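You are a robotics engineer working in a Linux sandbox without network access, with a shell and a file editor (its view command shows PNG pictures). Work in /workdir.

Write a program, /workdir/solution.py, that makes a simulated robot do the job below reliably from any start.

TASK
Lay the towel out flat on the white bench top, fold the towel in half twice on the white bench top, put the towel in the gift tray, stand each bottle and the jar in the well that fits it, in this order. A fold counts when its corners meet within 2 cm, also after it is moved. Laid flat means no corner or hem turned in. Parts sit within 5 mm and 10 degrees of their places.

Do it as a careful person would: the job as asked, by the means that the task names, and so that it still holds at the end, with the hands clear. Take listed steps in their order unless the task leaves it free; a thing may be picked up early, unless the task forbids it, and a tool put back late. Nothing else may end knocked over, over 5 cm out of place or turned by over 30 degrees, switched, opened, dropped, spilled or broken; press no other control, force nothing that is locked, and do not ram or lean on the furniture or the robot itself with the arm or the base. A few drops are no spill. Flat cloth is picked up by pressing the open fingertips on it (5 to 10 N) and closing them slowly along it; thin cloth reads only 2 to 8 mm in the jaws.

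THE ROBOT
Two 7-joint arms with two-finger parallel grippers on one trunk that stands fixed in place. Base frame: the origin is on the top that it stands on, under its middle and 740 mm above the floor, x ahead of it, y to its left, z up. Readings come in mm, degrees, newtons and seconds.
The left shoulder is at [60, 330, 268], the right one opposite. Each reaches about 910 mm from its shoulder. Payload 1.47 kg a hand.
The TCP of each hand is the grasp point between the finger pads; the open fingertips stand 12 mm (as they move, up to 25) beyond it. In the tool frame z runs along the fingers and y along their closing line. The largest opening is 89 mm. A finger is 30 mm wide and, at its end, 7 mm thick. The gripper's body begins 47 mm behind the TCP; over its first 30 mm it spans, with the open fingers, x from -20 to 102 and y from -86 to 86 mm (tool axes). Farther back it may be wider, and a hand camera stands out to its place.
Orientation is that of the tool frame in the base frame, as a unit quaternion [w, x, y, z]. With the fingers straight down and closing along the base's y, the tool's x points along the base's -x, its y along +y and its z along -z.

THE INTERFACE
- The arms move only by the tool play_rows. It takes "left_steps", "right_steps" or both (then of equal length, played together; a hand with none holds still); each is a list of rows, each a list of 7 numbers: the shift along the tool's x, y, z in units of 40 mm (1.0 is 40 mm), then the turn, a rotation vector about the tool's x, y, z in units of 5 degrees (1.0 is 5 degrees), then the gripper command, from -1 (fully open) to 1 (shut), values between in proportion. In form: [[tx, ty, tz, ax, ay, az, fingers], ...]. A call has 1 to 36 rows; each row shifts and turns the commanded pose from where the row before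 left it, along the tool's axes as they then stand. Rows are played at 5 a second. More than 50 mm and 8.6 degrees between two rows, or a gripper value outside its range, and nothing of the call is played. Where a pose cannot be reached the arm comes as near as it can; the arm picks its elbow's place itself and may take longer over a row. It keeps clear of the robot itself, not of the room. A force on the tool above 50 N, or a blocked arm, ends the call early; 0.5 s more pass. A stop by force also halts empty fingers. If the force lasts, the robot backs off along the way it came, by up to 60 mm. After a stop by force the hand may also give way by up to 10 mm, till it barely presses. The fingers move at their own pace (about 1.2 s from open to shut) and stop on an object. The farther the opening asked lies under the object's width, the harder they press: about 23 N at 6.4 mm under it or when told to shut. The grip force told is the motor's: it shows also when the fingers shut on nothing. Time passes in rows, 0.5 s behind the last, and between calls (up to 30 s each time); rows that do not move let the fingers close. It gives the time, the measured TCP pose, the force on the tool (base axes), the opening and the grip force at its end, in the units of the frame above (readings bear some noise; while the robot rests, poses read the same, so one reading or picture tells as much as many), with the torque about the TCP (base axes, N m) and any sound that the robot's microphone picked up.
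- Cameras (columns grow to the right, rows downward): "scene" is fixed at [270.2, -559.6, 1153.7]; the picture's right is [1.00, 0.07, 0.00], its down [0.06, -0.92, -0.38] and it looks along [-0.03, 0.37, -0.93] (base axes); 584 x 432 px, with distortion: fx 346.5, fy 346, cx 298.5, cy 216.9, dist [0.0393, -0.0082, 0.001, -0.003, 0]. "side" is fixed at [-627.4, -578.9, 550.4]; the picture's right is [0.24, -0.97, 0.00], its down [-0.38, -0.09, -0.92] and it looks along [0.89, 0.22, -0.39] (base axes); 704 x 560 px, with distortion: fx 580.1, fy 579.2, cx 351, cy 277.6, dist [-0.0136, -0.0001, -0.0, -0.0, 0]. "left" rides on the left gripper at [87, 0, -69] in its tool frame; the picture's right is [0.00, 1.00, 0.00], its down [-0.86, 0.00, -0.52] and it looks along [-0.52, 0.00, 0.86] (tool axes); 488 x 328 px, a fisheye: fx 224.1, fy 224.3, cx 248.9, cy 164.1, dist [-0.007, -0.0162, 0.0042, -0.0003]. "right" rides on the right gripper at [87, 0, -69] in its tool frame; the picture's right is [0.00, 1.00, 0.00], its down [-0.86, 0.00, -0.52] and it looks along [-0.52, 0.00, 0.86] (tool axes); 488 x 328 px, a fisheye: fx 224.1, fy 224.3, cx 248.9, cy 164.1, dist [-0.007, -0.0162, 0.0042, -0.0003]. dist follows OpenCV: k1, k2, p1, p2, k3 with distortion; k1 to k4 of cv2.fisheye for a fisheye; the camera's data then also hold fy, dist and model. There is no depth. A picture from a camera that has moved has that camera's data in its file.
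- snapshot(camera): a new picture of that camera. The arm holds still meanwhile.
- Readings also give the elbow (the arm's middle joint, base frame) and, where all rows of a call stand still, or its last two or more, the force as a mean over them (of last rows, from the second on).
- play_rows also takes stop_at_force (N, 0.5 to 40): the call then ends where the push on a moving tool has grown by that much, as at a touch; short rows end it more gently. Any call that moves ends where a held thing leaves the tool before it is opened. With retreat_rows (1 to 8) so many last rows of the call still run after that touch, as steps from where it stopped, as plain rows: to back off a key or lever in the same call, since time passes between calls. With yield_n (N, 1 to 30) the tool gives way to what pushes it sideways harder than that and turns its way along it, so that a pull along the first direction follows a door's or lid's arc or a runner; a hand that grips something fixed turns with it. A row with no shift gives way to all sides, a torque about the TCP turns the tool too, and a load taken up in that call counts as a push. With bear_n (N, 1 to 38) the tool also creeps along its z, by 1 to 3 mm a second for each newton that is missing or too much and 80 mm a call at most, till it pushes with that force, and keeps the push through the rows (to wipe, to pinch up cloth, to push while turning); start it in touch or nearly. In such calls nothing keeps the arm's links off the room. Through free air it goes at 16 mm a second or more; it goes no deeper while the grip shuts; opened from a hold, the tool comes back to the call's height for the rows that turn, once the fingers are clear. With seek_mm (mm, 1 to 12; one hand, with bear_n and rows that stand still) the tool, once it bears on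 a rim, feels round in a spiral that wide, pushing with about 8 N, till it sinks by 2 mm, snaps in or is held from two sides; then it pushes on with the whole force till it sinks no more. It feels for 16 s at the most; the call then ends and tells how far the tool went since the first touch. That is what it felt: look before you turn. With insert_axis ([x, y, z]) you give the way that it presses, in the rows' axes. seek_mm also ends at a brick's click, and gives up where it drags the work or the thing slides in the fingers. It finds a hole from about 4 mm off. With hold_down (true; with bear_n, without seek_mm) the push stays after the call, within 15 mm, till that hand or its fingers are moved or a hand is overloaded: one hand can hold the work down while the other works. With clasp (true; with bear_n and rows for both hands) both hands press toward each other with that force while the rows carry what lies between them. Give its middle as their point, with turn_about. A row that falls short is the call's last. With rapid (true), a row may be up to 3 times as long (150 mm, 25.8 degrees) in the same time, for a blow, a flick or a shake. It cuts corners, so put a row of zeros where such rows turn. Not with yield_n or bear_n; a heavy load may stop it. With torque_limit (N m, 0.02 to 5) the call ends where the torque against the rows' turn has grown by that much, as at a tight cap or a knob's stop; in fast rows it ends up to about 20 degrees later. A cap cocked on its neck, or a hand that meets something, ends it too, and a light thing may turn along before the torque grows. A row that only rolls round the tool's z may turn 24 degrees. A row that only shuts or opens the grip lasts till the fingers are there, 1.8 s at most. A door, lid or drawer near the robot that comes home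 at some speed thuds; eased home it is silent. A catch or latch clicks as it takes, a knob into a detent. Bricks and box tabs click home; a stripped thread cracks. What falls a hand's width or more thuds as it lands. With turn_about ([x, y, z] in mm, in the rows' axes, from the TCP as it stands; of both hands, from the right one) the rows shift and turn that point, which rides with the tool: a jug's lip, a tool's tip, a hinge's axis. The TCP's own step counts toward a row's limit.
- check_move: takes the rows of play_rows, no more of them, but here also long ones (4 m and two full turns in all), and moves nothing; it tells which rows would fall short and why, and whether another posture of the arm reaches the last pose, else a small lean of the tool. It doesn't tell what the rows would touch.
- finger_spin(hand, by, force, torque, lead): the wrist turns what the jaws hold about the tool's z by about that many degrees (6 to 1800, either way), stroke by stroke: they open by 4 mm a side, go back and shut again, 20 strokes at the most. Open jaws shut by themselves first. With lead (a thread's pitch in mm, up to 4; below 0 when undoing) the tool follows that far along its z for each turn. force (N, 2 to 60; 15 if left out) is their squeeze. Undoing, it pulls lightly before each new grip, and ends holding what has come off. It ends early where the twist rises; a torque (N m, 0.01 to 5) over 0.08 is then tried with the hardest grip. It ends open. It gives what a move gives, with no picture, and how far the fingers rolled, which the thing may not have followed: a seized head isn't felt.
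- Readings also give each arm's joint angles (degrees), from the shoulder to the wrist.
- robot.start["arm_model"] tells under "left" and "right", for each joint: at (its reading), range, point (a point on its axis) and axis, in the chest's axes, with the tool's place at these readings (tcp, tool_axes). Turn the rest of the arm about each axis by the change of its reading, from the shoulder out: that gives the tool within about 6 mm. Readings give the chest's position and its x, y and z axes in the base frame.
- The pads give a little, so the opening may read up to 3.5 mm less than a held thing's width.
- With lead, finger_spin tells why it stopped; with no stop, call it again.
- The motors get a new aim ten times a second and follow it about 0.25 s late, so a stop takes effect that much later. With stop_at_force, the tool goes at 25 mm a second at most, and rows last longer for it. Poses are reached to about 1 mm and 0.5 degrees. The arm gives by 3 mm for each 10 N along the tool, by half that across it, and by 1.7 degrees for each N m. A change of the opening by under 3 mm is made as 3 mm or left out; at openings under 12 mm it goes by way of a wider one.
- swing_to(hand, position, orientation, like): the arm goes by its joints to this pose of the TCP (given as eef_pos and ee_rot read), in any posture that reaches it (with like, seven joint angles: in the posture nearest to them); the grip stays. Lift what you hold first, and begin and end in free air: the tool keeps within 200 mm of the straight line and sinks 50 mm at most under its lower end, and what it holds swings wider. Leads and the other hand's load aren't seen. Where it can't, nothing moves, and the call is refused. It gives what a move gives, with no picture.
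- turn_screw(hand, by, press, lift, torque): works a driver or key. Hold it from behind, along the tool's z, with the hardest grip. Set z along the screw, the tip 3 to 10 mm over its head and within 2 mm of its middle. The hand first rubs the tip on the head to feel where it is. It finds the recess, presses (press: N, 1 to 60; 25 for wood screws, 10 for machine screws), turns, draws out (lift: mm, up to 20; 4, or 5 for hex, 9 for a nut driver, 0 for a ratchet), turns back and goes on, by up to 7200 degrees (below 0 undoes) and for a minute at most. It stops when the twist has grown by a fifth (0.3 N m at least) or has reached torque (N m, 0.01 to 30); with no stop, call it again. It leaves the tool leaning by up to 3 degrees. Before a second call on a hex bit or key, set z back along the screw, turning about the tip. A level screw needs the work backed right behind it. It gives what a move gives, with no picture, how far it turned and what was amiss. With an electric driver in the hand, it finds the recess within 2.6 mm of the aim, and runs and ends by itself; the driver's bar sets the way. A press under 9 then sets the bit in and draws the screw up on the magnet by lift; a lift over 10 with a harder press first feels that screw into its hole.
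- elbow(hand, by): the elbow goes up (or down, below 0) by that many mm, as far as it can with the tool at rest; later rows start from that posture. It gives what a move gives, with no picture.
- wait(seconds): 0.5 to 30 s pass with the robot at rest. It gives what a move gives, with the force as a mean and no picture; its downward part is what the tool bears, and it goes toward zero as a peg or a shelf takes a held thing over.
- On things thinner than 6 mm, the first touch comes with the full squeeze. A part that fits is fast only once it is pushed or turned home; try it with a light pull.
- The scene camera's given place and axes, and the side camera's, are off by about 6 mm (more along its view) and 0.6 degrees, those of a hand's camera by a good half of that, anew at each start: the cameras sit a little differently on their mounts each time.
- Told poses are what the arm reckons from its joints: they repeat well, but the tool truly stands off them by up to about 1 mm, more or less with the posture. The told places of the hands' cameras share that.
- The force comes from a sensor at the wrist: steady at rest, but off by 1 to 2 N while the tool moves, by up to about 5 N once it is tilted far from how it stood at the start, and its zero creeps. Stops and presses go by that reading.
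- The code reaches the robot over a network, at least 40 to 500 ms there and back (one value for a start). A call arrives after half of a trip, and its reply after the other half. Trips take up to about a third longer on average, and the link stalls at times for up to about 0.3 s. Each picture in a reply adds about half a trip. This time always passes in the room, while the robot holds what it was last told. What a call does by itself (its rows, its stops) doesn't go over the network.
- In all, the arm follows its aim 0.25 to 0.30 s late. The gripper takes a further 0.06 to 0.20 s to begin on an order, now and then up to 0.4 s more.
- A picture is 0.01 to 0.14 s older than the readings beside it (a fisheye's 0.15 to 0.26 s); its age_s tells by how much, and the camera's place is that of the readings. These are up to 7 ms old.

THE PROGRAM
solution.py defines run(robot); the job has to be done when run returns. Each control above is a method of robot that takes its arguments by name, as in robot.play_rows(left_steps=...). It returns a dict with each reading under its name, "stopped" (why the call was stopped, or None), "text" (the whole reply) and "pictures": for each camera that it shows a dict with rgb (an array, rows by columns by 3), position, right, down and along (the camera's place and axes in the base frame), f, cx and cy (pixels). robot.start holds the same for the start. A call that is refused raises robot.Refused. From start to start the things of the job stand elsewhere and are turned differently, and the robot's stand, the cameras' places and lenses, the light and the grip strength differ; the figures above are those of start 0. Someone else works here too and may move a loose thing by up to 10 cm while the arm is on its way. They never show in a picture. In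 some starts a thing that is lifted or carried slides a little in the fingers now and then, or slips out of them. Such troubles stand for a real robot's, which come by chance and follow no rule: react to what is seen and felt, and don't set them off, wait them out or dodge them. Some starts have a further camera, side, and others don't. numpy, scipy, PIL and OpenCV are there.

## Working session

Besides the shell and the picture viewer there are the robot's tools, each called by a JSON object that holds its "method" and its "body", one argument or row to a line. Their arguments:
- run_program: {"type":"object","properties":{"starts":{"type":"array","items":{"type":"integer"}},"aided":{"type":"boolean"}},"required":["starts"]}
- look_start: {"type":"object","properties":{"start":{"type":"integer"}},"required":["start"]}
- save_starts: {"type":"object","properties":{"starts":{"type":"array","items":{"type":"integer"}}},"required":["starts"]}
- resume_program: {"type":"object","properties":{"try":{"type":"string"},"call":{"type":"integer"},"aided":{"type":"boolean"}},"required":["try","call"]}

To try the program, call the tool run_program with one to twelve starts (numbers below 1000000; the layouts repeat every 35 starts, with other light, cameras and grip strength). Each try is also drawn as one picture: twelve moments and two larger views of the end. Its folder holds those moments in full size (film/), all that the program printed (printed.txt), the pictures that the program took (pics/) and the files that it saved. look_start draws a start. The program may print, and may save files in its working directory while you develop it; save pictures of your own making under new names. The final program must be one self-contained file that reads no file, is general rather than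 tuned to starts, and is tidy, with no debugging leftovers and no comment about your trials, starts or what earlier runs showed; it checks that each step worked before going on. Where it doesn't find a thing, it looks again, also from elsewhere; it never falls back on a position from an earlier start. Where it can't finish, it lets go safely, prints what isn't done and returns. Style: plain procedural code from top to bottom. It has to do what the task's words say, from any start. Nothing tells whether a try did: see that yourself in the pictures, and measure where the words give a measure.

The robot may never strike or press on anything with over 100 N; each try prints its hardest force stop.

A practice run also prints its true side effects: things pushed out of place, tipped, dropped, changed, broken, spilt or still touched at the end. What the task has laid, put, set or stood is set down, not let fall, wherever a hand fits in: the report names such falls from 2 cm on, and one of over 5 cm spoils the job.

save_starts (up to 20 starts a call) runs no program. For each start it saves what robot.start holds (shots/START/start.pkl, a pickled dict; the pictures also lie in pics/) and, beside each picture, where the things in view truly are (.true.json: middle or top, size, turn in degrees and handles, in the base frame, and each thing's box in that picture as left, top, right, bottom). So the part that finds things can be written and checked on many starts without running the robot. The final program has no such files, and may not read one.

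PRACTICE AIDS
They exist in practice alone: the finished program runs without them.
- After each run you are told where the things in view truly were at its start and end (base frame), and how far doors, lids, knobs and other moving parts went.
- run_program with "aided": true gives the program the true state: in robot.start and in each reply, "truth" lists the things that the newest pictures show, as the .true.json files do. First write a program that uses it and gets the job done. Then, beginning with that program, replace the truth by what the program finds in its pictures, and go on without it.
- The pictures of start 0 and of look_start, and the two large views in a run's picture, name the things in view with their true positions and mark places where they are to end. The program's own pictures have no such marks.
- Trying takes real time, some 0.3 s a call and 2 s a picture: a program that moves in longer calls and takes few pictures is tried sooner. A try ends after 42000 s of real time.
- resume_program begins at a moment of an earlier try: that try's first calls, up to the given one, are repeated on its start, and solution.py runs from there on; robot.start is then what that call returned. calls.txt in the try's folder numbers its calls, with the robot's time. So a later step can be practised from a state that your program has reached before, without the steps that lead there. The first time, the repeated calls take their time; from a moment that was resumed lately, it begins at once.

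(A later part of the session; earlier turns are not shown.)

```bash
cd /workdir && cat src/p6_fold.py src/p7_packet.py
```

```text
# ---------------------------------------------------------------- the first fold
# The towel is lifted by its long middle line and laid down as a strip, open side toward the robot. The strip's right
# end comes to lean against the tray's rim, where it can be taken by its faces for the second fold.

CREASE_INSET = 20.0     # how far inside the cloth's edge a hand takes the crease
TILT = 35.0
SKEW = 8.0              # the turn of the jaws at the pinch, which keeps the far right corner from arching
OVERHANG = 19.0         # how far beyond the rim's inner face the strip's end is held when it is let go


def measure_towel(towel):
    """A towel's outline, corrected by a view from the opposite side, which cancels the camera's offset on its mount."""
    yaws = [pose_of(towel["hand"])[3] + 180 + turn for turn in (0, 20, -20)]
    pic = look_down(towel["centre"], towel["picture"]["position"][2], yaws, [towel["hand"]])[1]
    other = towel_in(pic, towel["centre"])
    if other is None or np.linalg.norm(other["centre"] - towel["centre"]) > 25:
        return None
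    return towel["outline"] + ((other["centre"] - towel["centre"]) / 2 if other["whole"] else 0)


def middle_line(outline):
    """The frame and the length of the line that joins the middles of the towel's short edges."""
    axis, ends = long_axis(outline), []
    for end in (1, -1):
        corners = [outline[(outline @ (end * direction(axis) + direction(axis + side))).argmax()] for side in (90, -90)]
        ends.append(outline[np.linalg.norm(outline - np.mean(corners, axis=0), axis=1).argmin()])
    return np.array([*np.mean(ends, axis=0), heading(ends[0] - ends[1]) - 90]), np.linalg.norm(ends[0] - ends[1])


def on_crease(frame, along, z, hold, tilt=0.0):
    """Poses of both hands on a line across a frame: wrists splayed apart, fingers tilted toward the far side."""
    poses = side_by_side(frame, along - 25 * np.sin(np.radians(tilt)), hold["span"], z, hold["yaws"])
    for hand in HANDS:
        sense = np.sin(np.radians(hold["yaws"][hand]))
        poses[hand][4:] = -hold["splay"] * SIDE[hand] * sense, -tilt * sense
        poses[hand][:2] += SIDE[hand] * 25 * np.sin(np.radians(hold["splay"])) * direction(frame[2] + 90)
    return poses


def drawn_back(p, distance, upward=0.0):
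    """A pose moved back along its fingers, and along its closing line toward the upper finger."""
    axes = tool_axes(p[3:])
    return np.array([*(p[:3] - distance * axes[:, 2] + upward * np.sign(axes[2, 1]) * axes[:, 1]), *p[3:]])


def crease_holds(frame, span):
    """The ways in which two hands can take the ends of the line across a frame's middle."""
    for flip, splay, *cameras in itertools.product((0, 180), (0, 8, 16, -8, -16), (90, -90), (-90, 90)):
        turned = np.array([*frame[:2], wrap(frame[2] + flip)])
        if abs(turned[2]) < 115:
            yaws = {hand: unwound(hand, to_base(turned, 0, SIDE[hand] * span / 2), turned[2] + yaw) - turned[2]
                    for hand, yaw in zip(HANDS, cameras)}
            yield {"frame": turned, "span": span, "splay": splay, "yaws": yaws}


def folding_way(hold, target):
    """Lift the crease until both halves hang, carry it to the target, lay the halves down together and draw back.

    The hems first sweep the bench almost level, which turns them all the same way. The hands' tilt takes up the
    length by which the upper half would otherwise overhang the lower. The right hand stays higher by the rim.
    """
    half = TOWEL_SHORT / 2
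    steps = ((half + 50, half + 54, 10), (half + 50, half + 34, 24), (half - 30, half - 14, 24), (25, 48, 24),
             (0, TOUCH_Z + 7, 24))
    down = []
    for back, z, higher in steps:
        down.append(on_crease(target, half / 2 - back - 20, z, hold, -TILT))
        down[-1]["right"][2] += higher
    clear = {hand: drawn_back(p, 50, 10) for hand, p in down[-1].items()}
    return joined([on_crease(hold["frame"], 0, half + 65, hold), *down, clear, on_crease(target, half / 2, 160, hold)])


def plan_first_fold(outline):
    """The hold and the way that fold a flat towel onto the rim, or None if the hands cannot do it from there."""
    frame, length = middle_line(outline)
    tray, plans = known["tray"], []
    for hold in crease_holds(frame, length - 2 * CREASE_INSET):
        taking = way_margin(joined([on_crease(hold["frame"], 0, z, hold) for z in (TOUCH_Z, 130)]))
        for along in range(-60, 61, 15) if taking > 0 else ():
            target = np.array([*to_base(tray, along, RIM_INSIDE - OVERHANG + length / 2), tray[2]])
            way = folding_way(hold, target)
            margin = min(taking, way_margin(way))
            plans.append((min(margin, 20) - abs(hold["splay"]) / 3 - abs(along + 30) / 15, margin, hold, way))
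    best = max(plans, key=lambda plan: plan[0], default=None)
    return best[2:] if best and best[1] > 0 else None


def open_over_lower_finger(hands, gap):
    """Open tilted hands so that the lower finger stays where it is."""
    parts = np.array([0.3, 0.6, 1, 1, 1])
    play({hand: np.array([drawn_back(pose_of(hand), 0, part * (gap - gap_of(hand)) / 2) for part in parts]) for hand in hands},
         {hand: gap_of(hand) + parts * (gap - gap_of(hand)) for hand in hands})


def look_from_right(point, height, z):
    """The towel's outline at the height z, seen by the right hand from above a point, as (along, across) the tray."""
    pic = look_down(point, height, [known["tray"][2]], ["right"])[1]
    if to_frame(known["tray"], point)[1] < 150:
        follow_tray(pic)
    towel = towel_in(pic, point, 450, z)
    return np.empty((0, 2)) if towel is None else np.column_stack(to_frame(known["tray"], towel["outline"]))


def strip_is_even(outline):
    """Whether an outline, in the tray's frame, is that of a towel whose long edges lie on each other."""
    if not len(outline) or abs(np.ptp(outline[:, 1]) - TOWEL_LONG) > 35:
        return False
    stations = outline[:, 1].max() - np.arange(20, 300, 20)
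    widths = [np.ptp(outline[abs(outline[:, 1] - station) < 3, 0]) for station in stations]
    return TOWEL_SHORT / 2 - 12 < min(widths) and max(widths) < TOWEL_SHORT / 2 + 11


def fold_first(hold, way):
    """Fold the flat towel into a strip. Returns how far along the tray it lies, or None if it came out wrong."""
    grips = on_crease(hold["frame"], 0, TOUCH_Z + 6, hold)
    if not pinch({hand: grip + [0, 0, 0, SKEW, 0, 0] for hand, grip in grips.items()}, 50):
        return put_down(HANDS)
    go({hand: way[hand][:2] + way[hand][2:3] * 4 for hand in HANDS}, step=28)
    go({hand: way[hand][3:6] for hand in HANDS}, step=48)
    open_over_lower_finger(HANDS, 24)
    go({hand: way[hand][6:] for hand in HANDS}, step=25)
    middle = (way["left"][-1][:2] + way["right"][-1][:2]) / 2 - TOWEL_SHORT / 4 * direction(known["tray"][2])
    outline = look_from_right(middle, 400, 6.0)
    return outline[:, 0].mean() if strip_is_even(outline) else None
# ---------------------------------------------------------------- the second fold

LEAD = (-2.0, 8.0)      # how far the upper half is laid beyond the lower, as the bend and the tray's rim draw it back
END_HELD = (67.0, -17.0)    # where the fingertips hold the strip's end, from its open corner
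GATHER_GAP = 80.0
TIPS_BEYOND = 15.5      # how far the fingertips stand beyond the TCP at that opening


def in_tray(along, across, turn):
    return np.array([*to_base(known["tray"], along, across), known["tray"][2] + turn])


def jaws_at(along, across, z, tilt=0.0):
    """The right hand's pose with its shut fingertips at a point in the tray's frame, tilted to point to the right."""
    tray, lean = known["tray"], np.radians(tilt)
    return pose(to_base(tray, along, across + 25 * np.sin(lean)), z + 25 * np.cos(lean), tray[2], 0, -tilt)


def press_and_slide(frames, z):
    """Rest the right hand's open fingertips lightly on the cloth, at the height z, and slide it through these frames."""
    way = [pose(frame, z + TIPS_BEYOND, frame[2]) for frame in frames]
    way = [p + [0, 0, 0, unwound("right", way[-1], way[-1][3]) - way[-1][3], 0, 0] for p in way]
    travel({"right": at_height(way[0], 130)}, {"right": GATHER_GAP}, 130)
    go({"right": [at_height(way[0], way[0][2] + 25)]})
    go({"right": way[:1] + way + way[-1:] * 2 + [at_height(way[-1], way[-1][2] + 20)]}, step=8)
    go({"right": [at_height(way[-1], 150)]})


def end_on_rim(along):
    """Slide the strip until its end stands up against the rim. Returns how far along the tray its middle is, or None."""
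    for _ in range(5):
        outline = look_from_right(to_base(known["tray"], along + 30, RIM_INSIDE - 10), 320, TRAY_HEIGHT + 10)
        sides = outline[abs(outline[:, 1] - RIM_INSIDE - 40) < 10, 0]
        if not len(sides) or np.ptp(sides) < 100:
            return None
        along = (sides.min() + sides.max()) / 2 + 1.5
        overhang = RIM_INSIDE - np.median(outline[(abs(outline[:, 0] - along) < 20) & (outline[:, 1] < 200), 1])
        if overhang < 13:
            return along if overhang > -12 else None
        press_and_slide([in_tray(along, 300 + shift, 90) for shift in (0, overhang - 11)], 9)
    return None


def take_end(along):
    """Close the fingers on the strip's upright end, just above the rim. True if both layers are held."""
    grip = jaws_at(along, TRAY_SIDE + 1, TRAY_HEIGHT + 3)
    travel({"right": at_height(grip, 130)}, {"right": 64}, 130)
    go({"right": [grip]}, step=20)
    play({"right": np.tile(grip, (16, 1))}, {"right": np.concatenate([np.linspace(64, 0, 11), np.zeros(5)])})
    if gap_of("right") > 3.8:
        return True
    let_go(["right"])
    return False


def landing_way(along, across, tilt):
    """The way down that lays the strip's held end at a point in the tray's frame, and the way out from under it."""
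    down = [jaws_at(along, across - back, z, tilt + more) for back, z, more in
            ((190, 205, 30), (100, 125, 20), (45, 70, 10), (15, 38, 0), (0, 24, 0))]
    out = [drawn_back(down[-1], 20, -2), drawn_back(down[-1], 45, -2)]
    return down, out + [jaws_at(along, across, 130)]


def plan_landing(along, far_end):
    """How near to the tray the strip's far end has to be drawn for the hand to reach it, and the hand's tilt there."""
    options = [(across, tilt) for across in np.arange(far_end, 345, -15) for tilt in (40, 30, 20)]
    return max(options, key=lambda option: 20 * min(way_margin({"right": sum(landing_way(along, *option), [])}), 12)
               + option[0] + 6 * option[1])


def fold_second(along):
    """Turn the strip's right end over onto its left end. Returns the packet's rough middle, or None if that failed."""
    for _ in range(3):
        along = end_on_rim(along)
        if along is None:
            return None
        if take_end(along):
            break
    else:
        return None
    far_end, tilt = plan_landing(along, RIM_INSIDE + TOWEL_LONG - 30)
    lift = [jaws_at(along, RIM_INSIDE + 15, 70), jaws_at(along, min(RIM_INSIDE + 50, far_end - 300), 125)]
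    go({"right": lift + [jaws_at(along, far_end - back, 205) for back in (315, 264, 230, 230)]}, step=25)
    towel = towel_in(picture("right"), to_base(known["tray"], along, far_end - 60), 200, 6.0)
    if towel is None or not holding(["right"]):
        return put_down(["right"])
    outline = np.column_stack(to_frame(known["tray"], towel["outline"]))
    outline = outline[outline[:, 1] > outline[:, 1].max() - 40]
    tip = outline[(outline @ [-1, 1]).argmax()] + END_HELD + LEAD
    down, out = landing_way(*tip, tilt)
    go({"right": down[:2]}, step=25)
    go({"right": down[2:]}, step=15)
    open_over_lower_finger(["right"], 20)
    go({"right": out[:2]}, step=12)
    go({"right": out[2:]}, step=30)
    return to_base(known["tray"], tip[0], tip[1] - TOWEL_LONG / 4)


# ---------------------------------------------------------------- putting the towel in the tray
# The layers of a packet shift if it hangs. So it is drawn low over the rim by its closed corner, with all its free
# edges trailing, and is then turned in the bay. A packet's frame points to its hems; its open side is on the left.

GATHER_INSET = 44.0     # how far from both creases the packet is gathered
BULGE = 1.3             # how far the creases' bulge moves the middle of a packet's outline from the cloth's own middle
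PACKET_TOP = 22.0       # the height to which the fingertips press the packet in the tray


def look_at_packet(point, toward, z, slack=13):
    """The frame of the twice folded towel near a point, or None if its outline is not a packet's, within a slack.

    The frame points to the end that lies in the direction toward.
    """
    for _ in range(3):
        pic = look_down(point, 330, [toward + turn for turn in (90, -90)], ["right"])[1]
        towel = towel_in(pic, point, 330, z)
        if towel is None or towel["whole"] and np.linalg.norm(towel["centre"] - point) < 40:
            break
        point = towel["centre"]
    if towel is None:
        return None
    if to_frame(known["tray"], point)[1] < TRAY_SIDE:
        follow_tray(pic)
    middle, sides, _ = cv2.minAreaRect(towel["outline"].astype(np.float32))
    centre = (middle + towel["centre"]) / 2
    neat = abs(np.sort(sides) - [TOWEL_SHORT / 2 + 5, TOWEL_LONG / 2]).max() < slack and towel["area"] > 0.7 * np.prod(sides)
    return np.array([*centre, toward + wrap(2 * (long_axis(towel["outline"]) - toward)) / 2]) if neat else None


def gather(grip):
    """Press the open fingertips on several layers of cloth and close them slowly. True if all layers are held."""
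    travel({"right": at_height(grip, 130)}, {"right": GATHER_GAP}, 130)
    go({"right": [at_height(grip, 60)]})
    move({"right": [grip]}, step=10)
    openings = np.concatenate([np.full(4, GATHER_GAP), np.linspace(GATHER_GAP, 0, 14), np.zeros(2)])
    play({"right": np.tile(pose_of("right"), (len(openings), 1))}, {"right": openings}, bear_n=7)
    return gap_of("right") > 11


def smooth_out():
    """Spread the fingers again, pressing lightly, which flattens what they gathered, and lift them."""
    openings = np.concatenate([np.zeros(3), np.linspace(gap_of("right"), GATHER_GAP - 4, 12), np.full(2, GATHER_GAP - 4)])
    play({"right": np.tile(pose_of("right"), (len(openings), 1))}, {"right": openings}, bear_n=5)
    go({"right": [at_height(pose_of("right"), 150)]}, step=20)


def draw_into_tray(packet):
    """Draw the packet over the rim until it lies aslant in the bay. True if it was held to the end."""
    point = to_base(packet, GATHER_INSET - TOWEL_LONG / 4, GATHER_INSET - TOWEL_SHORT / 4 - 2)
    if not gather(pose(point, 36, unwound("right", point, packet[2] - 135))):
        smooth_out()
        return False
    held, goal = pose_of("right"), to_base(known["tray"], -48, -30)
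    run, turn = np.linalg.norm(goal - held[:2]), unwound("right", goal, heading(goal - held[:2]) + 20) - held[3]
    steps = (run - 27, 35, 0.15), (run - 67, 50, 0.4), (92, 50, 0.85), (17, 30, 1), (0, 10, 1)
    go({"right": [pose(goal + left * unit(held[:2] - goal), held[2] + lift, held[3] + part * turn)
                  for left, lift, part in steps]}, step=15)
    kept = gap_of("right") > 8
    smooth_out()
    return kept


def turn_in_tray():
    """Turn the packet until its hems face the wells and slide it to the bay's middle. Returns its frame, or None."""
    packet = look_at_packet(in_tray(BAY_ALONG, 35, 0)[:2], known["tray"][2] + 55, PACKET_TOP + 8, 30)
    if packet is None:
        return None
    press_and_slide([packet - [0, 0, 90], in_tray(BAY_ALONG - BULGE, -BULGE, -93)], PACKET_TOP)
    for allowed in (1.5, 1.5, 2, 2.5, 3, np.inf):
        packet = look_at_packet(in_tray(BAY_ALONG, 0, 0)[:2], known["tray"][2], PACKET_TOP, 18)
        goal = in_tray(BAY_ALONG - BULGE, -BULGE, 0)
        if packet is None or np.linalg.norm(packet[:2] - goal[:2]) < allowed and abs(packet[2] - goal[2]) < 2.5 * allowed:
            return packet
        press_and_slide([packet, goal], PACKET_TOP)


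def stagger_in(pic, packet, z):
    """How far apart a packet's corners are: those that stand out in its outline, and the top one, found by its two hems."""
    towel, top = towel_in(pic, to_base(packet, TOWEL_LONG / 4, TOWEL_SHORT / 4), 110, z), []
    if towel is None:
        return np.inf
    outline, light = np.column_stack(to_frame(packet, towel["outline"])), np.log(balanced(pic).sum(-1) + 0.1)
    tips, depths = [outline[(outline @ direction(angle)).argmax()] for angle in (45, 20, 70)], np.arange(0, 45, 0.5)
    for k, inward in enumerate(-np.eye(2)):
        hem = outline[(abs(tips[0][1 - k] - outline[:, 1 - k] - 35) < 17) & (abs(tips[0][k] - outline[:, k]) < 25)]
        if len(hem) < 10:
            return np.inf
        lines = hem[:, None] + depths[:, None] * inward
        profile = sample(pic, light, to_base(packet, lines[..., 0], lines[..., 1]), z).mean(0)
        step = gaussian_filter1d(np.gradient(profile) - median_filter(np.gradient(profile), 25), 2)
        top.append(hem[:, k].mean() - depths[(step > 0.01) & (step == maximum_filter1d(step, 9))].max(initial=0))
    return pdist([top, *tips]).max()


def corners_meet(packet, z):
    """Whether a packet's layers end together at its open corner, seen from close above it."""
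    corner = to_base(packet, TOWEL_LONG / 4, TOWEL_SHORT / 4)
    return stagger_in(look_down(corner, 210, [packet[2] + turn for turn in (135, -45)], ["right"])[1], packet, z) < 17


def pack_towel():
    """Lay the towel flat, fold it twice and put it in the tray. True if every step came out right."""
    along = fold_first(*lay_flat())
    point = None if along is None else fold_second(along)
    for _ in range(3):
        packet = None if point is None else look_at_packet(point, known["tray"][2] + 90, 15.0)
        if packet is None or not corners_meet(packet, 22.0):
            return False
        if draw_into_tray(packet):
            packet = turn_in_tray()
            return packet is not None and corners_meet(packet, 27.0)
    return False
```

```bash
cd /workdir && cat src/p8_containers.py; ls runs/106_start106; sed -n 1,90p runs/106_start106/log.txt | cut -c1-220
```

```text
# ---------------------------------------------------------------- finding the containers

PIVOT = (23.0, 36.0)    # the point of a leaning container that is over its well's middle: from its foot, and its height


def well_of(name):
    return np.array([*to_base(known["tray"], *known["wells"][name]), known["tray"][2] + 90])


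def floors_under(name, point):
    """The heights on which a container may rest at a point: its well, the bench, or else the block, towel or bay."""
    along, across = to_frame(known["tray"], point)
    if np.linalg.norm(point[:2] - well_of(name)[:2]) < 6:
        return [TRAY_FLOOR]
    if abs(along) > TRAY_SHAPE[0] / 2 + 10 or abs(across) > TRAY_SIDE + 10:
        return [0.0]
    return [TRAY_HEIGHT] if along > BAY_END else [TRAY_HEIGHT, TRAY_FLOOR + 2]


def leaning(name, cap):
    """The state of a container that leans out of its well with its cap over this point, or None if that is too far off."""
    kind, off = CONTAINERS[name], cap[:2] - well_of(name)[:2]
    sine = np.linalg.norm(off) / (kind["height"] - kind["skirt"] / 2 - PIVOT[0])
    if sine > 1.1:
        return None
    return {"frame": np.array([*cap[:2], heading(off)]), "floor": TRAY_HEIGHT, "lying": 0,
            "lean": np.degrees(np.arcsin(min(sine, 0.8)))}


def container_in(pic, name, near, floors):
    """A container's frame, the height of what it rests on, its width if it lies and its lean if it leans, or None."""
    for floor in floors:
        frame = cap_in(pic, name, near, 200, floor)
        if frame is not None:
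            return {"frame": frame, "floor": floor, "lying": 0}
    frame, width = lying_in(pic, name, near, 200, floors[0])
    cap = cap_in(pic, name, near, 30, TRAY_FLOOR, rough=True)
    tilted = None if cap is None else leaning(name, cap)
    wedged = tilted and CONTAINERS[name]["height"] <= CONTAINERS[name]["body"][0]
    return {"frame": frame, "floor": floors[0], "lying": width} if width and not wedged else tilted


def stands_upright(pic, name, found):
    """Whether a picture from aside puts a container's cap at the same place, as it does only at the height assumed."""
    seen = cap_in(pic, name, found["frame"][:2], 40, found["floor"])
    return found["floor"] != TRAY_HEIGHT if seen is None else np.linalg.norm((seen - found["frame"])[:2]) < 5


def look_at_container(name, point):
    """How a container near a point stands or lies, seen from close above it, or None. Its neighbours are noted too."""
    for _ in range(3):
        aside = leaning(name, point) and look_at_tray()
        floors, yaws = floors_under(name, point), bearing("right", point) + np.arange(-150, 151, 30)
        pic = look_down(point[:2], floors[0] + CONTAINERS[name]["height"] + 200, yaws, ["right"])[1]
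        for other, found in known["containers"].items():
            if other != name and not found["lying"] and not found["floor"]:
                seen = cap_in(pic, other, found["frame"][:2], 130)
                if seen is not None and np.linalg.norm(seen[:2] - pic["position"][:2]) < 170:
                    found["frame"] = seen
        found = container_in(pic, name, point[:2], floors)
        if not found:
            return None
        if np.linalg.norm(found["frame"][:2] - point[:2]) < 20 and floors_under(name, found["frame"]) == floors:
            sure = not aside or found["lying"] or found["floor"] == TRAY_FLOOR and in_its_well(name)
            return found if sure or stands_upright(aside, name, found) else leaning(name, found["frame"])
        point = found["frame"]
    return None


def container_guesses(name):
    """Places where a container may be: where it was, then what the fixed camera and views from above show."""
    if name in known["containers"]:
        yield known["containers"][name]["frame"]
    for view in None, (0, -200), None, (0, 60), (-220, -130), (170, -150), None, (-220, 60), (0, 350), (-420, -130):
        if view is None:
            pic, point, half = picture("scene"), known["bench"][:2], 760
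        else:
            point, half = to_base(known["tray"], *view), 330
            pic = look_down(point, 430, bearing("right", point) + np.arange(-120, 121, 40), ["right"])[1]
        yield cap_in(pic, name, point, half, rough=True)
        yield lying_in(pic, name, point, half)[0]


def find_container(name):
    """Note how a container stands or lies. False if it is not to be seen."""
    for guess in container_guesses(name):
        found = None if guess is None else look_at_container(name, guess)
        if found:
            known["containers"][name] = found
            return True
    known["containers"].pop(name, None)
    return False


def in_its_well(name):
    found = known["containers"].get(name)
    return bool(found) and found["floor"] == TRAY_FLOOR and not found["lying"]


# ---------------------------------------------------------------- planning how to take a container
# A plan has the grip, the width between the jaws, how far the container reaches under the TCP (hold) and round it, the
# hand's turn at the well (seat) and a spare pose on the bench. With no seat, it is set down there to be taken anew.

HAND_RISE = 120.0       # a hand raised by this much from a grip passes over the containers
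CARRY_FOOT = 44.0       # the height of a carried container's foot, unless another is in its way
JAW_PLAY = 16.0         # how much wider than a container the jaws are opened
RIGHTING = (-25, 65)    # the hand's pitch when it takes a lying container and when it has stood it up


def hand_points(gap):
    """Points all over the fingers, their links, the body, the camera and the wrist, in the tool frame."""
    boxes = [(-15, 15, gap / 2, gap / 2 + 12, -15, 25), (-16, 16, gap / 2, gap / 2 + 28, -47, -15),
             (-20, 20, 0, 86, -77, -47), (20, 102, 0, 30, -90, -47), (-45, 45, 0, 45, -280, -77)]
    points = np.array([point for box in boxes for point in itertools.product(
        *(np.linspace(low, high, min(int((high - low) / 15) + 2, 7)) for low, high in zip(box[::2], box[1::2])))])
    return np.vstack([points, points * [1, -1, 1]])


def off_the_column(p, radius=260):
    """A pose of the right hand, moved forward if it is nearer to its column than this."""
    x, y = SHOULDER["right"][:2]
    return np.array([max(p[0], x + np.sqrt(radius ** 2 - (p[1] - y) ** 2)), *p[1:]]) if abs(p[1] - y) < radius else p


def others_than(name):
    """The other containers as upright cylinders: middle, radius and the height of the top."""
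    for other, found in known["containers"].items():
        sizes = CONTAINERS[other]["body"][0], CONTAINERS[other]["height"]
        breadth, height = sizes[::-1] if found["lying"] else sizes
        if other != name:
            yield found["frame"][:2], breadth / 2 + 2, found["floor"] + height


def margin_at(name, p, width):
    """How far the right hand, open round a container, stays from the limits of reach, the tray and the other containers."""
    above, points = at_height(p, p[2] + HAND_RISE), p[:3] + hand_points(width + JAW_PLAY) @ tool_axes(p[3:]).T
    along, across = to_frame(known["tray"], points)
    sideways = abs(np.sin(np.radians(p[3] - bearing("right", p))))
    return min(way_margin({"right": [p, above, off_the_column(above)]}),
               np.linalg.norm(p[:2] - SHOULDER["right"][:2]) - 90 - 65 * sideways,
               5 * np.max([abs(along) - TRAY_SHAPE[0] / 2, abs(across) - TRAY_SIDE, points[:, 2] - TRAY_HEIGHT], axis=0).min(),
               *(np.maximum(np.linalg.norm(points[:, :2] - middle, axis=1) - radius, points[:, 2] - top).min()
                 for middle, radius, top in others_than(name)))


def free_spot(name):
    """A frame beside the tray, near a container, at which the hand can both take it lying and stand it up."""
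    def worth(frame):
        room = [margin_at(name, pose(frame, 38, frame[2], pitch), 46) for pitch in RIGHTING]
        room += [np.linalg.norm(frame[:2] - middle) - radius - 60 for middle, radius, _ in others_than(name)]
        return min(20, *room) - np.linalg.norm(frame[:2] - known["containers"][name]["frame"][:2]) / 40

    points = [to_base(known["tray"], along, across) for across in (-185, 220, 320) for along in (-100, -30, 40, 110, 220)]
    return max((np.array([*point, bearing("right", point) + turn]) for point in points for turn in (105, -105)), key=worth)


def over_well(well, turn, hold, pitch):
    return pose(well, TRAY_FLOOR + hold, unwound("right", well, well[2] + turn), pitch)


def plans_for_standing(name):
    def width_at(turn):
        return kind["body"][0] if is_round(name) else abs(direction(turn)) @ kind["body"][1::-1]

    kind, found, well, spot = CONTAINERS[name], known["containers"][name], well_of(name), free_spot(name)
    point = found["frame"][:2]
    for pitch in (0, -12, 12, -24, 24, -33):
        hold = kind["grip"] + 15 * abs(np.sin(np.radians(pitch)))
        seats = {turn: margin_at(name, over_well(well, turn, hold, pitch), width_at(turn))
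                 for turn in range(0, 360, 15 if is_round(name) else 90)}
        spare = max((pose(spot, hold, bearing("right", spot) + turn, pitch) for turn in (0, 45, -45, 90, -90)),
                    key=lambda p: min(margin_at(name, p, 46), 15))
        for turn in range(0, 360, 15):
            grip = pose(point, found["floor"] + hold, unwound("right", point, found["frame"][2] + turn), pitch)
            margin = margin_at(name, grip, width_at(turn))
            cost = abs(pitch) / 5 + width_at(turn) / 6 + abs(grip[3] - bearing("right", point)) / 100
            plan = {"grip": grip, "width": width_at(turn), "hold": hold, "round": 24, "spare": spare}
            yield {**plan, "margin": margin, "cost": cost + 40, "seat": None}
            if turn in seats:
                seat = max((other for other in seats if is_round(name) or (other - turn) % 180 == 0),
                           key=lambda other: min(seats[other], 15) - abs(wrap(2 * other)) / 90
                           - abs(unwound("right", well, well[2] + other) - grip[3]) / 200)
                yield {**plan, "margin": min(margin, seats[seat]), "cost": cost, "seat": seat}


def plans_for_lying(name):
    """Plans that stand a lying container up or, where there is no room for that, lay it down on the free bench."""
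    kind, found, spot = CONTAINERS[name], known["containers"][name], free_spot(name)
    frame, height = found["frame"], max(32, kind["body"][1] / 2 + 14)
    hands = [(0, RIGHTING[0]), *itertools.product((0, 180), (0, 15, -15))]
    for (turn, pitch), off in itertools.product(hands, (0, 20, -20)):
        if abs(off) < kind["height"] / 4:
            righting = pitch == RIGHTING[0]
            point = to_base(frame, off + 10 * righting, 0)
            grip = pose(point, 0.88 * found["floor"] + height, unwound("right", point, frame[2] + turn), pitch)
            spare = pose(spot, kind["height"] / 2 + off + 10, spot[2], RIGHTING[1]) if righting \
                else pose(spot, height, unwound("right", spot, spot[2] + turn), pitch)
            yield {"grip": grip, "width": found["lying"], "hold": max(spare[2], height), "round": 70, "spare": spare,
                   "seat": None, "margin": margin_at(name, grip, found["lying"]), "cost": abs(off) / 4 - 30 * righting}


def plans_for_leaning(name):
    """Plans that take a container out of the well in which it leans and stand it upright on the free bench."""
    kind, found, spot = CONTAINERS[name], known["containers"][name], free_spot(name)
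    toward, (up, out) = found["frame"][2], (kind["grip"] - PIVOT[0]) * direction(found["lean"])
    point = well_of(name)[:2] + out * direction(toward)
    for (turn, sense), part in itertools.product(((0, 1), (180, -1)), (0, 0.5, 1)):
        grip = pose(point, PIVOT[1] + up, unwound("right", point, toward + turn), -sense * part * found["lean"])
        spare = pose(spot, kind["grip"], unwound("right", spot, spot[2] + turn), grip[4] + sense * found["lean"])
        yield {"grip": grip, "width": kind["body"][0], "hold": kind["grip"] + 10, "round": 50, "spare": spare,
               "seat": None, "margin": margin_at(name, grip, kind["body"][0]), "cost": -5 * part}


def has_fallen(name):
    return bool(known["containers"][name]["lying"] or "lean" in known["containers"][name])


def plans_for(name):
    """The plans by which a container can be taken, the best first."""
    found = known["containers"][name]
    planner = plans_for_lying if found["lying"] else plans_for_leaning if "lean" in found else plans_for_standing
    plans = [plan for plan in planner(name) if plan["margin"] > -5]
    return sorted(plans, key=lambda plan: plan["cost"] - min(plan["margin"], 15))


def readiness(name):
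    """0 for a container that cannot be taken, 1 if it must be set aside, 2 if it can go to its well, 3 if it has fallen."""
    return max((3 if has_fallen(name) else 1 + (plan["seat"] is not None) for plan in plans_for(name)), default=0)


# ---------------------------------------------------------------- standing the containers in their wells

def still_held(name):
    return gap_of("right") > max(CONTAINERS[name]["body"][1] - 5, known["gap"]["right"] + 2)


def cap_depth(pic, name):
    """How far under the TCP a picture shows the lower edge of a held container's cap. It grows if the container slides."""
    kind, hand = CONTAINERS[name], pose_of("right")
    depths = kind["grip"] + kind["skirt"] - kind["height"] + np.arange(-6, 40, 0.5)
    face = np.tile(to_base(hand[[0, 1, 3]], kind["cap"][0] / 2, np.arange(-6, 7)), (len(depths), 1, 1))
    colour = sample(pic, tint(pic, kind["colour"]), face, hand[2] - depths[:, None, None]).max(1)
    ended = colour < 0.35 * np.maximum.accumulate(colour) - 0.05
    return depths[ended].min(initial=depths[-1])


def take_container(name, plans):
    """Grip a container by the first of these plans that the arm can follow, and lift it. Returns that plan, or None."""
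    kind, found = CONTAINERS[name], known["containers"][name]
    for plan in plans[:12]:
        grip = plan["grip"]
        hover, above = at_height(grip, found["floor"] + kind["height"] + 48), at_height(grip, grip[2] + HAND_RISE)
        travel({"right": off_the_column(above)}, {"right": WIDEST})
        if reachable("right", [above, hover, grip]):
            break
    else:
        raise Trouble(f"the {name} is out of reach")
    go({"right": [above, hover]})
    top = found["floor"] + kind["height"]
    taken = has_fallen(name) or cap_colour(picture("right"), name, grid(found["frame"], 8, 2), top).mean() > 0.7
    if taken:
        go({"right": [hover] * 2}, {"right": plan["width"] + JAW_PLAY})
        move({"right": [grip]}, step=10, stop_at_force=3)
        taken = pose_of("right")[2] < grip[2] + 8
    if taken:
        set_fingers({"right": kind["body"][1] - 7}, 6)
        taken = still_held(name) and (plan["seat"] is None or abs(gap_of("right") - plan["width"] + 1) < 4)
        if not taken:
            set_fingers({"right": plan["width"] + JAW_PLAY}, 3)
    held = pose_of("right")
< truncated lines 271-287 >
...g.norm(p[:2] + points[:, :2] - middle, axis=1) < radius + 12]
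            heights[k] = max(heights[k], top + 15 - near[:, 2].min(initial=np.inf))
    way[:, 2] = maximum_filter1d(heights, 3)
    go({"right": list(way)}, step=26)


def way_round_tray(goal):
    """Stops from where the right hand is to a pose beyond the wells: away from its column, then along the tray's side."""
    start = off_the_column(pose_of("right"))
    along, across = to_frame(known["tray"], start)
    corner = pose(to_base(known["tray"], WELLS_ALONG + 70, 145 * np.sign(across)), *goal[2:])
    needed = abs(across) > 90 and along < WELLS_ALONG + 60 and way_margin({"right": [corner]}) > 5
    return [start, corner, goal] if needed else [start, goal]


def held_as_taken(pic, name, plan):
    return still_held(name) and cap_depth(pic, name) < plan["cap"] + 6


def look_at_well(name, plan):
    """Carry a container past the tray's end and see that its well is where it was. False if it slid on the way."""
    for _ in range(3):
        well = well_of(name)
        view = over_well(well, plan["seat"], plan["hold"] + CARRY_FOOT, plan["grip"][4])
        camera = view[:3] + tool_axes(view[3:]) @ CAMERA_ON_TOOL
        ahead = (camera[2] - TRAY_HEIGHT) * np.tan(np.radians(view[4] - 8))
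        view[:2] += well[:2] - camera[:2] - ahead * direction(view[3])
        view[:2] += 75 * np.sin(np.radians(known["tray"][2] - view[3])) * direction(view[3] + 90)
        views = [view + part * np.array([*(well[:2] - view[:2]), 0, 0, 0, 0]) for part in (0, 0.3, 0.6, 1)]
        carry(name, plan, way_round_tray(next((p for p in views if way_margin({"right": [p]}) > 5), views[-1])))
        pic = picture("right")
        if not held_as_taken(pic, name, plan):
            return False
        seen = well_in(pic, name)
        if seen is not None and np.linalg.norm(seen[:2] - well[:2]) < 4.5:
            break
        go({"right": [at_height(pose_of("right"), 260)]}, step=25)
        frame = tray_in(picture("right"), known["tray"][:2], 330)
        known["tray"] = search_tray() if frame is None else frame
    return True


def seat_container(name, plan):
    """Lower a held container into its well, feeling for it if need be. True if it went in; it is then let go."""
    if not look_at_well(name, plan):
        return False
    seated, tray = over_well(well_of(name), plan["seat"], plan["hold"], plan["grip"][4]), known["tray"]
    seated[:2] -= plan["ahead"] * direction(seated[3])
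    beyond = to_frame(tray, pose_of("right"))[0] - WELLS_ALONG
    carry(name, plan, [pose(seated[:2] + off * direction(tray[2]), *seated[2:]) for off in (beyond, min(beyond, 30))])
    if not held_as_taken(picture("right"), name, plan):
        return False
    carry(name, plan, [seated])
    if still_held(name):
        move({"right": [at_height(seated, seated[2] - 4)]}, step=4, stop_at_force=3)
    if 8 < pose_of("right")[2] - seated[2] < 24 and held_as_taken(picture("right"), name, plan):
        down = -tool_axes(seated[3:])[2]
        play({"right": np.tile(pose_of("right"), (5, 1))}, bear_n=8, seek_mm=4, insert_axis=down.tolist())
    if not still_held(name) or pose_of("right")[2] > seated[2] + 8:
        return False
    known["containers"][name] = {"frame": well_of(name), "floor": TRAY_FLOOR, "lying": 0}
    set_fingers({"right": gap_of("right") + JAW_PLAY}, 4)
    return True


def set_aside(name, plan):
    """Set a held container down on the free bench."""
    spare = plan["spare"]
    carry(name, plan, [off_the_column(pose_of("right")), spare])
    if still_held(name):
        move({"right": [at_height(spare, spare[2] - 12)]}, step=5, stop_at_force=3)
        known["containers"][name] = {"frame": spare[[0, 1, 3]], "floor": 0.0, "lying": 0}
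        set_fingers({"right": gap_of("right") + JAW_PLAY}, 4)


def transfer(name, plans):
    """Take a container, bring it to its well or else to the free bench, and raise the hand. True if it was taken."""
    plan = take_container(name, plans)
    if plan and plan["seat"] is None:
        set_aside(name, plan)
    elif plan and not seat_container(name, plan) and still_held(name):
        set_aside(name, {**plan, "hold": plan["hold"] + 30})
    go({"right": [at_height(pose_of("right"), max(pose_of("right")[2], 190))]}, step=25)
    return plan is not None


def draw_from_tray(name):
    """Press the shut fingertips on a container that lies against the tray and draw it away."""
    found = known["containers"][name]
    along, across = to_frame(known["tray"], found["frame"])
    beside = abs(across) - TRAY_SIDE > abs(along) - TRAY_SHAPE[0] / 2
    away = known["tray"][2] + (90 * np.sign(across) if beside else 90 - 90 * np.sign(along))
    point = found["frame"][:2] - 8 * direction(away)
    top = max((pose(point, 80, unwound("right", point, away + turn)) for turn in (0, 180)),
              key=lambda p: margin_at(name, p, 0))
    if way_margin({"right": [top]}) < 0:
        raise Trouble(f"the {name} is out of reach")
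    travel({"right": at_height(top, 170)}, {"right": 0})
    go({"right": [top]}, step=25)
    move({"right": [at_height(top, 45)]}, step=5, stop_at_force=2)
    top = pose_of("right")
    move({"right": [top, top, pose(point + 45 * direction(away), *top[2:])]}, step=5, bear_n=3)
    go({"right": [at_height(pose_of("right"), 170)]}, step=25)


def stand_containers():
    """Stand the containers in their wells, in an order in which none passes over a tall one, if they can be taken so."""
    look_at_tray()
    for name in reversed(CONTAINERS):
        find_container(name)
    misses = dict.fromkeys(CONTAINERS, 0)
    for _ in range(20):
        waiting = [name for name in CONTAINERS if name in known["containers"] and not in_its_well(name) and misses[name] < 3]
        if not waiting:
            break
        name = max(waiting, key=readiness)
        if not find_container(name) or in_its_well(name):
            continue
        plans = plans_for(name)
        misses[name] = 0 if plans and transfer(name, plans) else misses[name] + 1
        if not plans and known["containers"][name]["lying"] and not known["containers"][name]["floor"]:
            draw_from_tray(name)
        find_container(name)
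    missing = [name for name in CONTAINERS if not in_its_well(name)]
    if missing:
        raise Trouble(f"not in its well: the {' and the '.join(missing)}")
    return True
calls.txt
film
film.png
grips.pkl
joints.txt
known.txt
log.txt
obs.pkl
pics
printed.txt
solution.py
[c4 9s] tray [363.5, -399.5, 0.2] ([360.0, -400.0, 13.0], -90.0, 0)
[c19 38s] mount [1.32, 0.14, -0.67, -0.0, 0.34, 0.1] [[499.6, -332.8], [500.0, -462.8], [499.9, -392.9]]
[c21 40s] tray [359.5, -399.6, 0.3] ([360.0, -400.0, 13.0], -90.0, 0)
[c26 49s] #0 look area 0.29 True ([[339, 125, 3], [431, 224, 3], [228, 314, 3], [323, 92, 18]], 0.3, 88.0)
[c31 65s]  pinch True r [260, 324, 50, 6] gap 3.2/25N F[0, 0, 0]
[c34 79s]  let_go r [381, 312, 38, 0] gap 3.2/25N F[0, -1, 3]
   SHORT [c36 81s] right hand out of reach, approached as far as the arm can: row 3 (row 3: the arm is stretched; short by 21.0 mm and 0.0 degrees)
[c36 83s] ne 926, in spread_with_one_hand
    let_go([hand])
    ~~~~~~^^^^^^^^
  File "solution.py", line 1983, in _lg
    log(now(),' let_go',*[brief(h) for h in hands]); return _let_go(hands,*a,**k)
                                                            ~~~~~~~^^^^^^^^^^^^^^
  File "solution.py", line 856, in let_go
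    go({hand: [at_height(pose_of(hand), pose_of(hand)[2] + 30), at_height(pose_of(hand), 150)] for hand in hands})
    ~~^^^^^^^^^^^^^^^^^^^^^^^^^^^^^^^^^^^^^^^^^^^^^^^^^^^^^^^^^^^^^^^^^^^^^^^^^^^^^^^^^^^^^^^^^^^^^^^^^^^^^^^^^^^^
  File "solution.py", line 280, in go
    raise Trouble("an arm was stopped: " + stopped)
<run_path>.Trouble: an arm was stopped: a pose was out of reach

   SHORT [c38 84s] right hand out of reach, approached as far as the arm can: row 1 (row 1: the arm is stretched; short by 9.0 mm and 0.0 degrees)
   SHORT [c39 85s] right hand out of reach, approached as far as the arm can: row 1 (row 1: the arm is stretched; short by 11.0 mm and 0.0 degrees)
[c39 86s] clear_hands
[c43 95s] #1 look area 0.47 True ([[400, -149, 3], [280, -39, 3], [349, 324, 12], [319, 63, 3]], 0.49, 31.0)
[c48 116s]  pinch True l [357, 318, 50, 33] gap 3.5/2N F[0, 0, 0] r [407, -134, 51, 154] gap 3.5/3N F[0, 0, 0]
[c52 124s]  span 500 l [340, 252, 490, 27] gap 3.5/3N F[0, 0, 0] r [340, -252, 490, 148] gap 3.5/3N F[0, 1, 0]
   STOP [c54 129s] stopped in row 15 (right hand): the held thing left the tool; the commanded pose is now the measured one
[c55 134s]  let_go l [298, 290, 33, 27] gap 0.0/20N F[0, 0, 0] r [298, -210, 33, 147] gap 0.0/21N F[0, 0, 0]
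[c61 146s] #2 look area 0.60 True ([[304, -217, 15], [515, -73, 16], [297, 284, 9], [530, 145, 3]], 0.62, 22.0)
[c67 168s]  pinch True l [302, 269, 52, 37] gap 4.8/3N F[2, 0, 0] r [510, 141, 46, 104] gap 4.5/25N F[-2, 1, -1]
[c71 176s]  span 233 l [341, 120, 490, -23] gap 2.8/25N F[0, -2, 0] r [339, -122, 489, 43] gap 4.0/24N F[0, 2, 0]
[c73 188s]  let_go l [610, 116, 34, -23] gap 2.8/25N F[-1, 0, 2] r [609, -117, 32, 44] gap 4.0/25N F[0, 0, 0]
[c78 199s] #3 look area 0.99 True ([[201, -151, 3], [204, 127, 3], [629, 127, 7], [631, -134, 3]], 0.99, 11.0)
[c78 199s] plan1 ([413.0, -5.3, -88.6], [-90.0, 90.0], 0, [38.0, 97.5]) [[-157, 249, 3], [-153, 527, 3], [272, 525, 7], [273, 264, 3]]
[c81 208s] plan1 ([413.0, -5.3, -88.6], [-90.0, 90.0], 0, [38.0, 97.5]) [[-157, 249, 3], [-153, 527, 3], [272, 525, 7], [273, 264, 3]]
[c86 235s]  pinch True l [610, 0, 49, -170] gap 4.8/24N F[0, 0, 0] r [216, -11, 50, 9] gap 6.0/10N F[0, 0, 0]
[c96 257s] strip True len 447 w 134..137 [[-92, 96, 42], [-102, 102, 39], [-83, 516, 10], [-96, 505, 10]]
[c98 260s] end -27.7 [360.3, -399.4, 0.2] [[-93, 96, 42], [-103, 102, 39], [-85, 516, 10], [-98, 505, 10]]
[c101 274s] take_end True r [332, -296, 54, 0] gap 6.8/8N F[0, 1, 0] [[-93, 96, 44], [-102, 101, 41], [-85, 516, 10], [-98, 505, 10]]
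[c101 274s] landing [491.5, 40.0]
[c103 278s] aim [-24.9, 486.4, 40.0] [[-93, 245, 219], [-104, 262, 214], [-87, 491, 10], [-100, 480, 10]]
[c108 290s] FOLD2 [[-91, 498, 22], [-98, 501, 18], [-88, 498, 8], [-101, 486, 10]] 18
[c110 292s] packet True [-31.1, 393.9] [141.0, 229.0] fill 0.95 90.0 true [-32.1, 394.5] 18
[c112 296s] #8 stagger 4.6 ([[0, 0, 8], [-12, 13, 10], [3, 10, 18], [0, 3, 22]], 18)
[c116 310s] gather True r [356, -70, 37, -45] gap 16.5/18N F[0, 0, 7] [[-81, 494, 22], [-86, 500, 18], [-79, 496, 8], [-94, 487, 10]] 17
[c119 326s] CARRY True [[-46, 140, 35], [-48, 147, 28], [-45, 143, 14], [-61, 139, 3]] 16
[c122 329s] packet True [-46.5, 31.9] [144.0, 202.6] fill 0.89 60.2 true [-45.7, 32.8] 16
[c126 339s]  slide [13.8, -33.4, -63.0] [[66, 59, 28], [71, 64, 24], [67, 64, 13], [56, 77, 15]] 21
[c128 341s] packet True [-31.1, -1.3] [149.0, 213.6] fill 0.89 3.3 true [-28.6, -1.3] 21
[c132 352s]  slide [-1.7, 0.9, -3.0] [[69, 58, 28], [73, 63, 24], [70, 63, 13], [59, 77, 15]] 21
[c135 358s] packet True [-33.6, 0.1] [149.5, 215.2] fill 0.90 1.2 true [-30.6, -0.5] 21
[c137 361s] #12 stagger 21.7 ([[0, 0, 13], [-11, 14, 15], [3, 0, 24], [-1, -5, 28]], 21)
[c137 361s] PACK False 21
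[c140 366s] #13 look area 0.26 True ([[428, -341, 28], [432, -336, 24], [429, -336, 13], [418, -322, 15]], 0.26, 41.0)
[c145 380s]  pinch True r [332, -418, 66, -18] gap 14.5/21N F[0, 0, -1]
[c146 387s]  let_go r [400, -100, 90, -18] gap 14.0/22N F[0, 0, 0]
[c148 390s] fetch
[c152 399s] #14 look area 0.20 True ([[486, -56, 3], [463, -74, 3], [447, -110, 3], [412, -118, 3]], 0.2, 59.0)
[c157 416s]  pinch True l [320, -155, 59, -26] gap 5.2/25N F[0, 0, 0]
[c160 431s]  let_go l [423, -231, 38, 0] gap 4.8/25N F[0, 2, 8]
[c166 445s] #15 look area 0.31 True ([[403, -27, 21], [426, -27, 19], [415, 18, 4], [374, 8, 11]], 0.32, 53.0)
   STOP [c170 453s] stopped in row 12 (right hand): the held thing left the tool; the commanded pose is now the measured one
   STOP [c171 457s] stopped in row 3 (left hand): the held thing left the tool; the commanded pose is now the measured one
   STOP [c172 459s] stopped in row 6 (left hand): the held thing left the tool; the commanded pose is now the measured one
[c173 464s]  pinch False l [380, -15, 56, 21] gap 1.2/25N F[0, 0, 0] r [312, -177, 56, 114] gap 2.8/25N F[0, 0, 0]
[c175 468s]  let_go l [380, -15, 36, 21] gap 1.2/25N F[0, 0, 2] r [311, -177, 38, 114] gap 2.8/24N F[-1, 0, 3]
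[c181 480s] #16 look area 0.31 True ([[403, -24, 18], [426, -24, 18], [414, 17, 4], [369, 6, 10]], 0.32, 45.0)
[c186 499s]  pinch True l [374, -7, 51, 20] gap 3.5/25N F[0, -1, 0] r [308, -175, 55, 116] gap 6.5/9N F[0, 1, 0]
[c192 509s]  span 178 l [340, 94, 490, 41] gap 3.2/25N F[0, -2, 0] r [341, -94, 490, 137] gap 6.5/9N F[0, 1, -1]
[c194 519s]  let_go l [629, 50, 34, 41] gap 3.2/25N F[-1, -1, 2] r [632, -125, 41, 137] gap 7.5/12N F[-4, 2, 12]
[c198 529s] #17 look area 0.36 True ([[539, 1, 14], [487, -7, 3], [580, -7, 3], [687, 33, 8]], 0.36, 55.0)
[c203 544s]  pinch True l [519, 44, 52, -144] gap 4.0/25N F[0, 0, 0]
[c206 558s]  let_go l [420, -231, 36, 0] gap 3.5/25N F[0, 2, 4]
[c211 569s] #18 look area 0.49 True ([[373, 121, 4], [427, 131, 3], [440, -164, 3], [299, -134, 7]], 0.49, 28.0)
[c216 588s]  pinch True l [397, 177, 54, 45] gap 3.5/25N F[0, 0, 0] r [312, -138, 49, 79] gap 6.0/7N F[0, 0, 0]
[c220 598s]  span 444 l [340, 227, 490, 45] gap 3.5/24N F[0, -1, 0] r [340, -226, 489, 135] gap 4.5/25N F[0, 1, -1]
[c222 608s]  let_go l [299, 262, 34, 45] gap 3.5/25N F[1, -1, 1] r [298, -183, 33, 135] gap 4.5/25N F[0, 0, 0]
[c226 617s] #19 look area 0.67 True ([[415, 196, 3], [386, 300, 3], [521, -94, 3], [274, -191, 8]], 0.68, 23.0)
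[c232 636s]  pinch True l [500, -88, 48, -113] gap 4.0/25N F[-3, -2, 0] r [283, -180, 49, -33] gap 4.5/25N F[3, 2, 0]
[c236 643s]  span 228 l [339, 119, 489, -45] gap 4.0/25N F[0, -3, 0] r [342, -118, 488, 34] gap 4.5/24N F[0, 3, 0]
[c238 653s]  let_go l [630, 116, 33, -45] gap 4.0/25N F[0, -1, 0] r [630, -115, 32, 34] gap 4.5/25N F[0, 1, 0]
[c242 668s] #20 look area 1.00 True ([[220, -126, 10], [227, 151, 3], [653, 133, 3], [652, -136, 7]], 1.0, 10.0)
[c242 668s] plan1 ([439.0, 4.9, 88.1], [-90.0, 90.0], 0, [38.0, 97.5]) [[-139, 274, 10], [-131, 551, 3], [295, 531, 3], [293, 262, 7]]
[c244 674s] plan1 ([439.0, 4.9, 88.1], [-90.0, 90.0], 0, [38.0, 97.5]) [[-139, 274, 10], [-131, 551, 3], [295, 531, 3], [293, 262, 7]]
[c249 708s]  pinch True l [241, 11, 51, 6] gap 4.8/25N F[0, 0, 0] r [637, -2, 46, 186] gap 6.0/6N F[0, 0, 0]
[c257 729s] strip True len 446 w 134..138 [[-99, 514, 15], [-99, 504, 8], [-95, 109, 42], [-95, 115, 42]]
[c259 731s] end -25.1 [359.8, -399.5, 0.2] [[-99, 514, 15], [-99, 504, 8], [-95, 109, 42], [-95, 115, 42]]
[c262 751s] take_end True r [335, -296, 55, 0] gap 6.5/8N F[0, 1, 0] [[-99, 514, 15], [-99, 504, 8], [-94, 107, 43], [-94, 114, 43]]
[c262 751s] landing [491.5, 40.0]
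[c264 755s] aim [-38.7, 488.9, 40.0] [[-98, 492, 15], [-98, 482, 8], [-95, 259, 213], [-79, 298, 206]]
```

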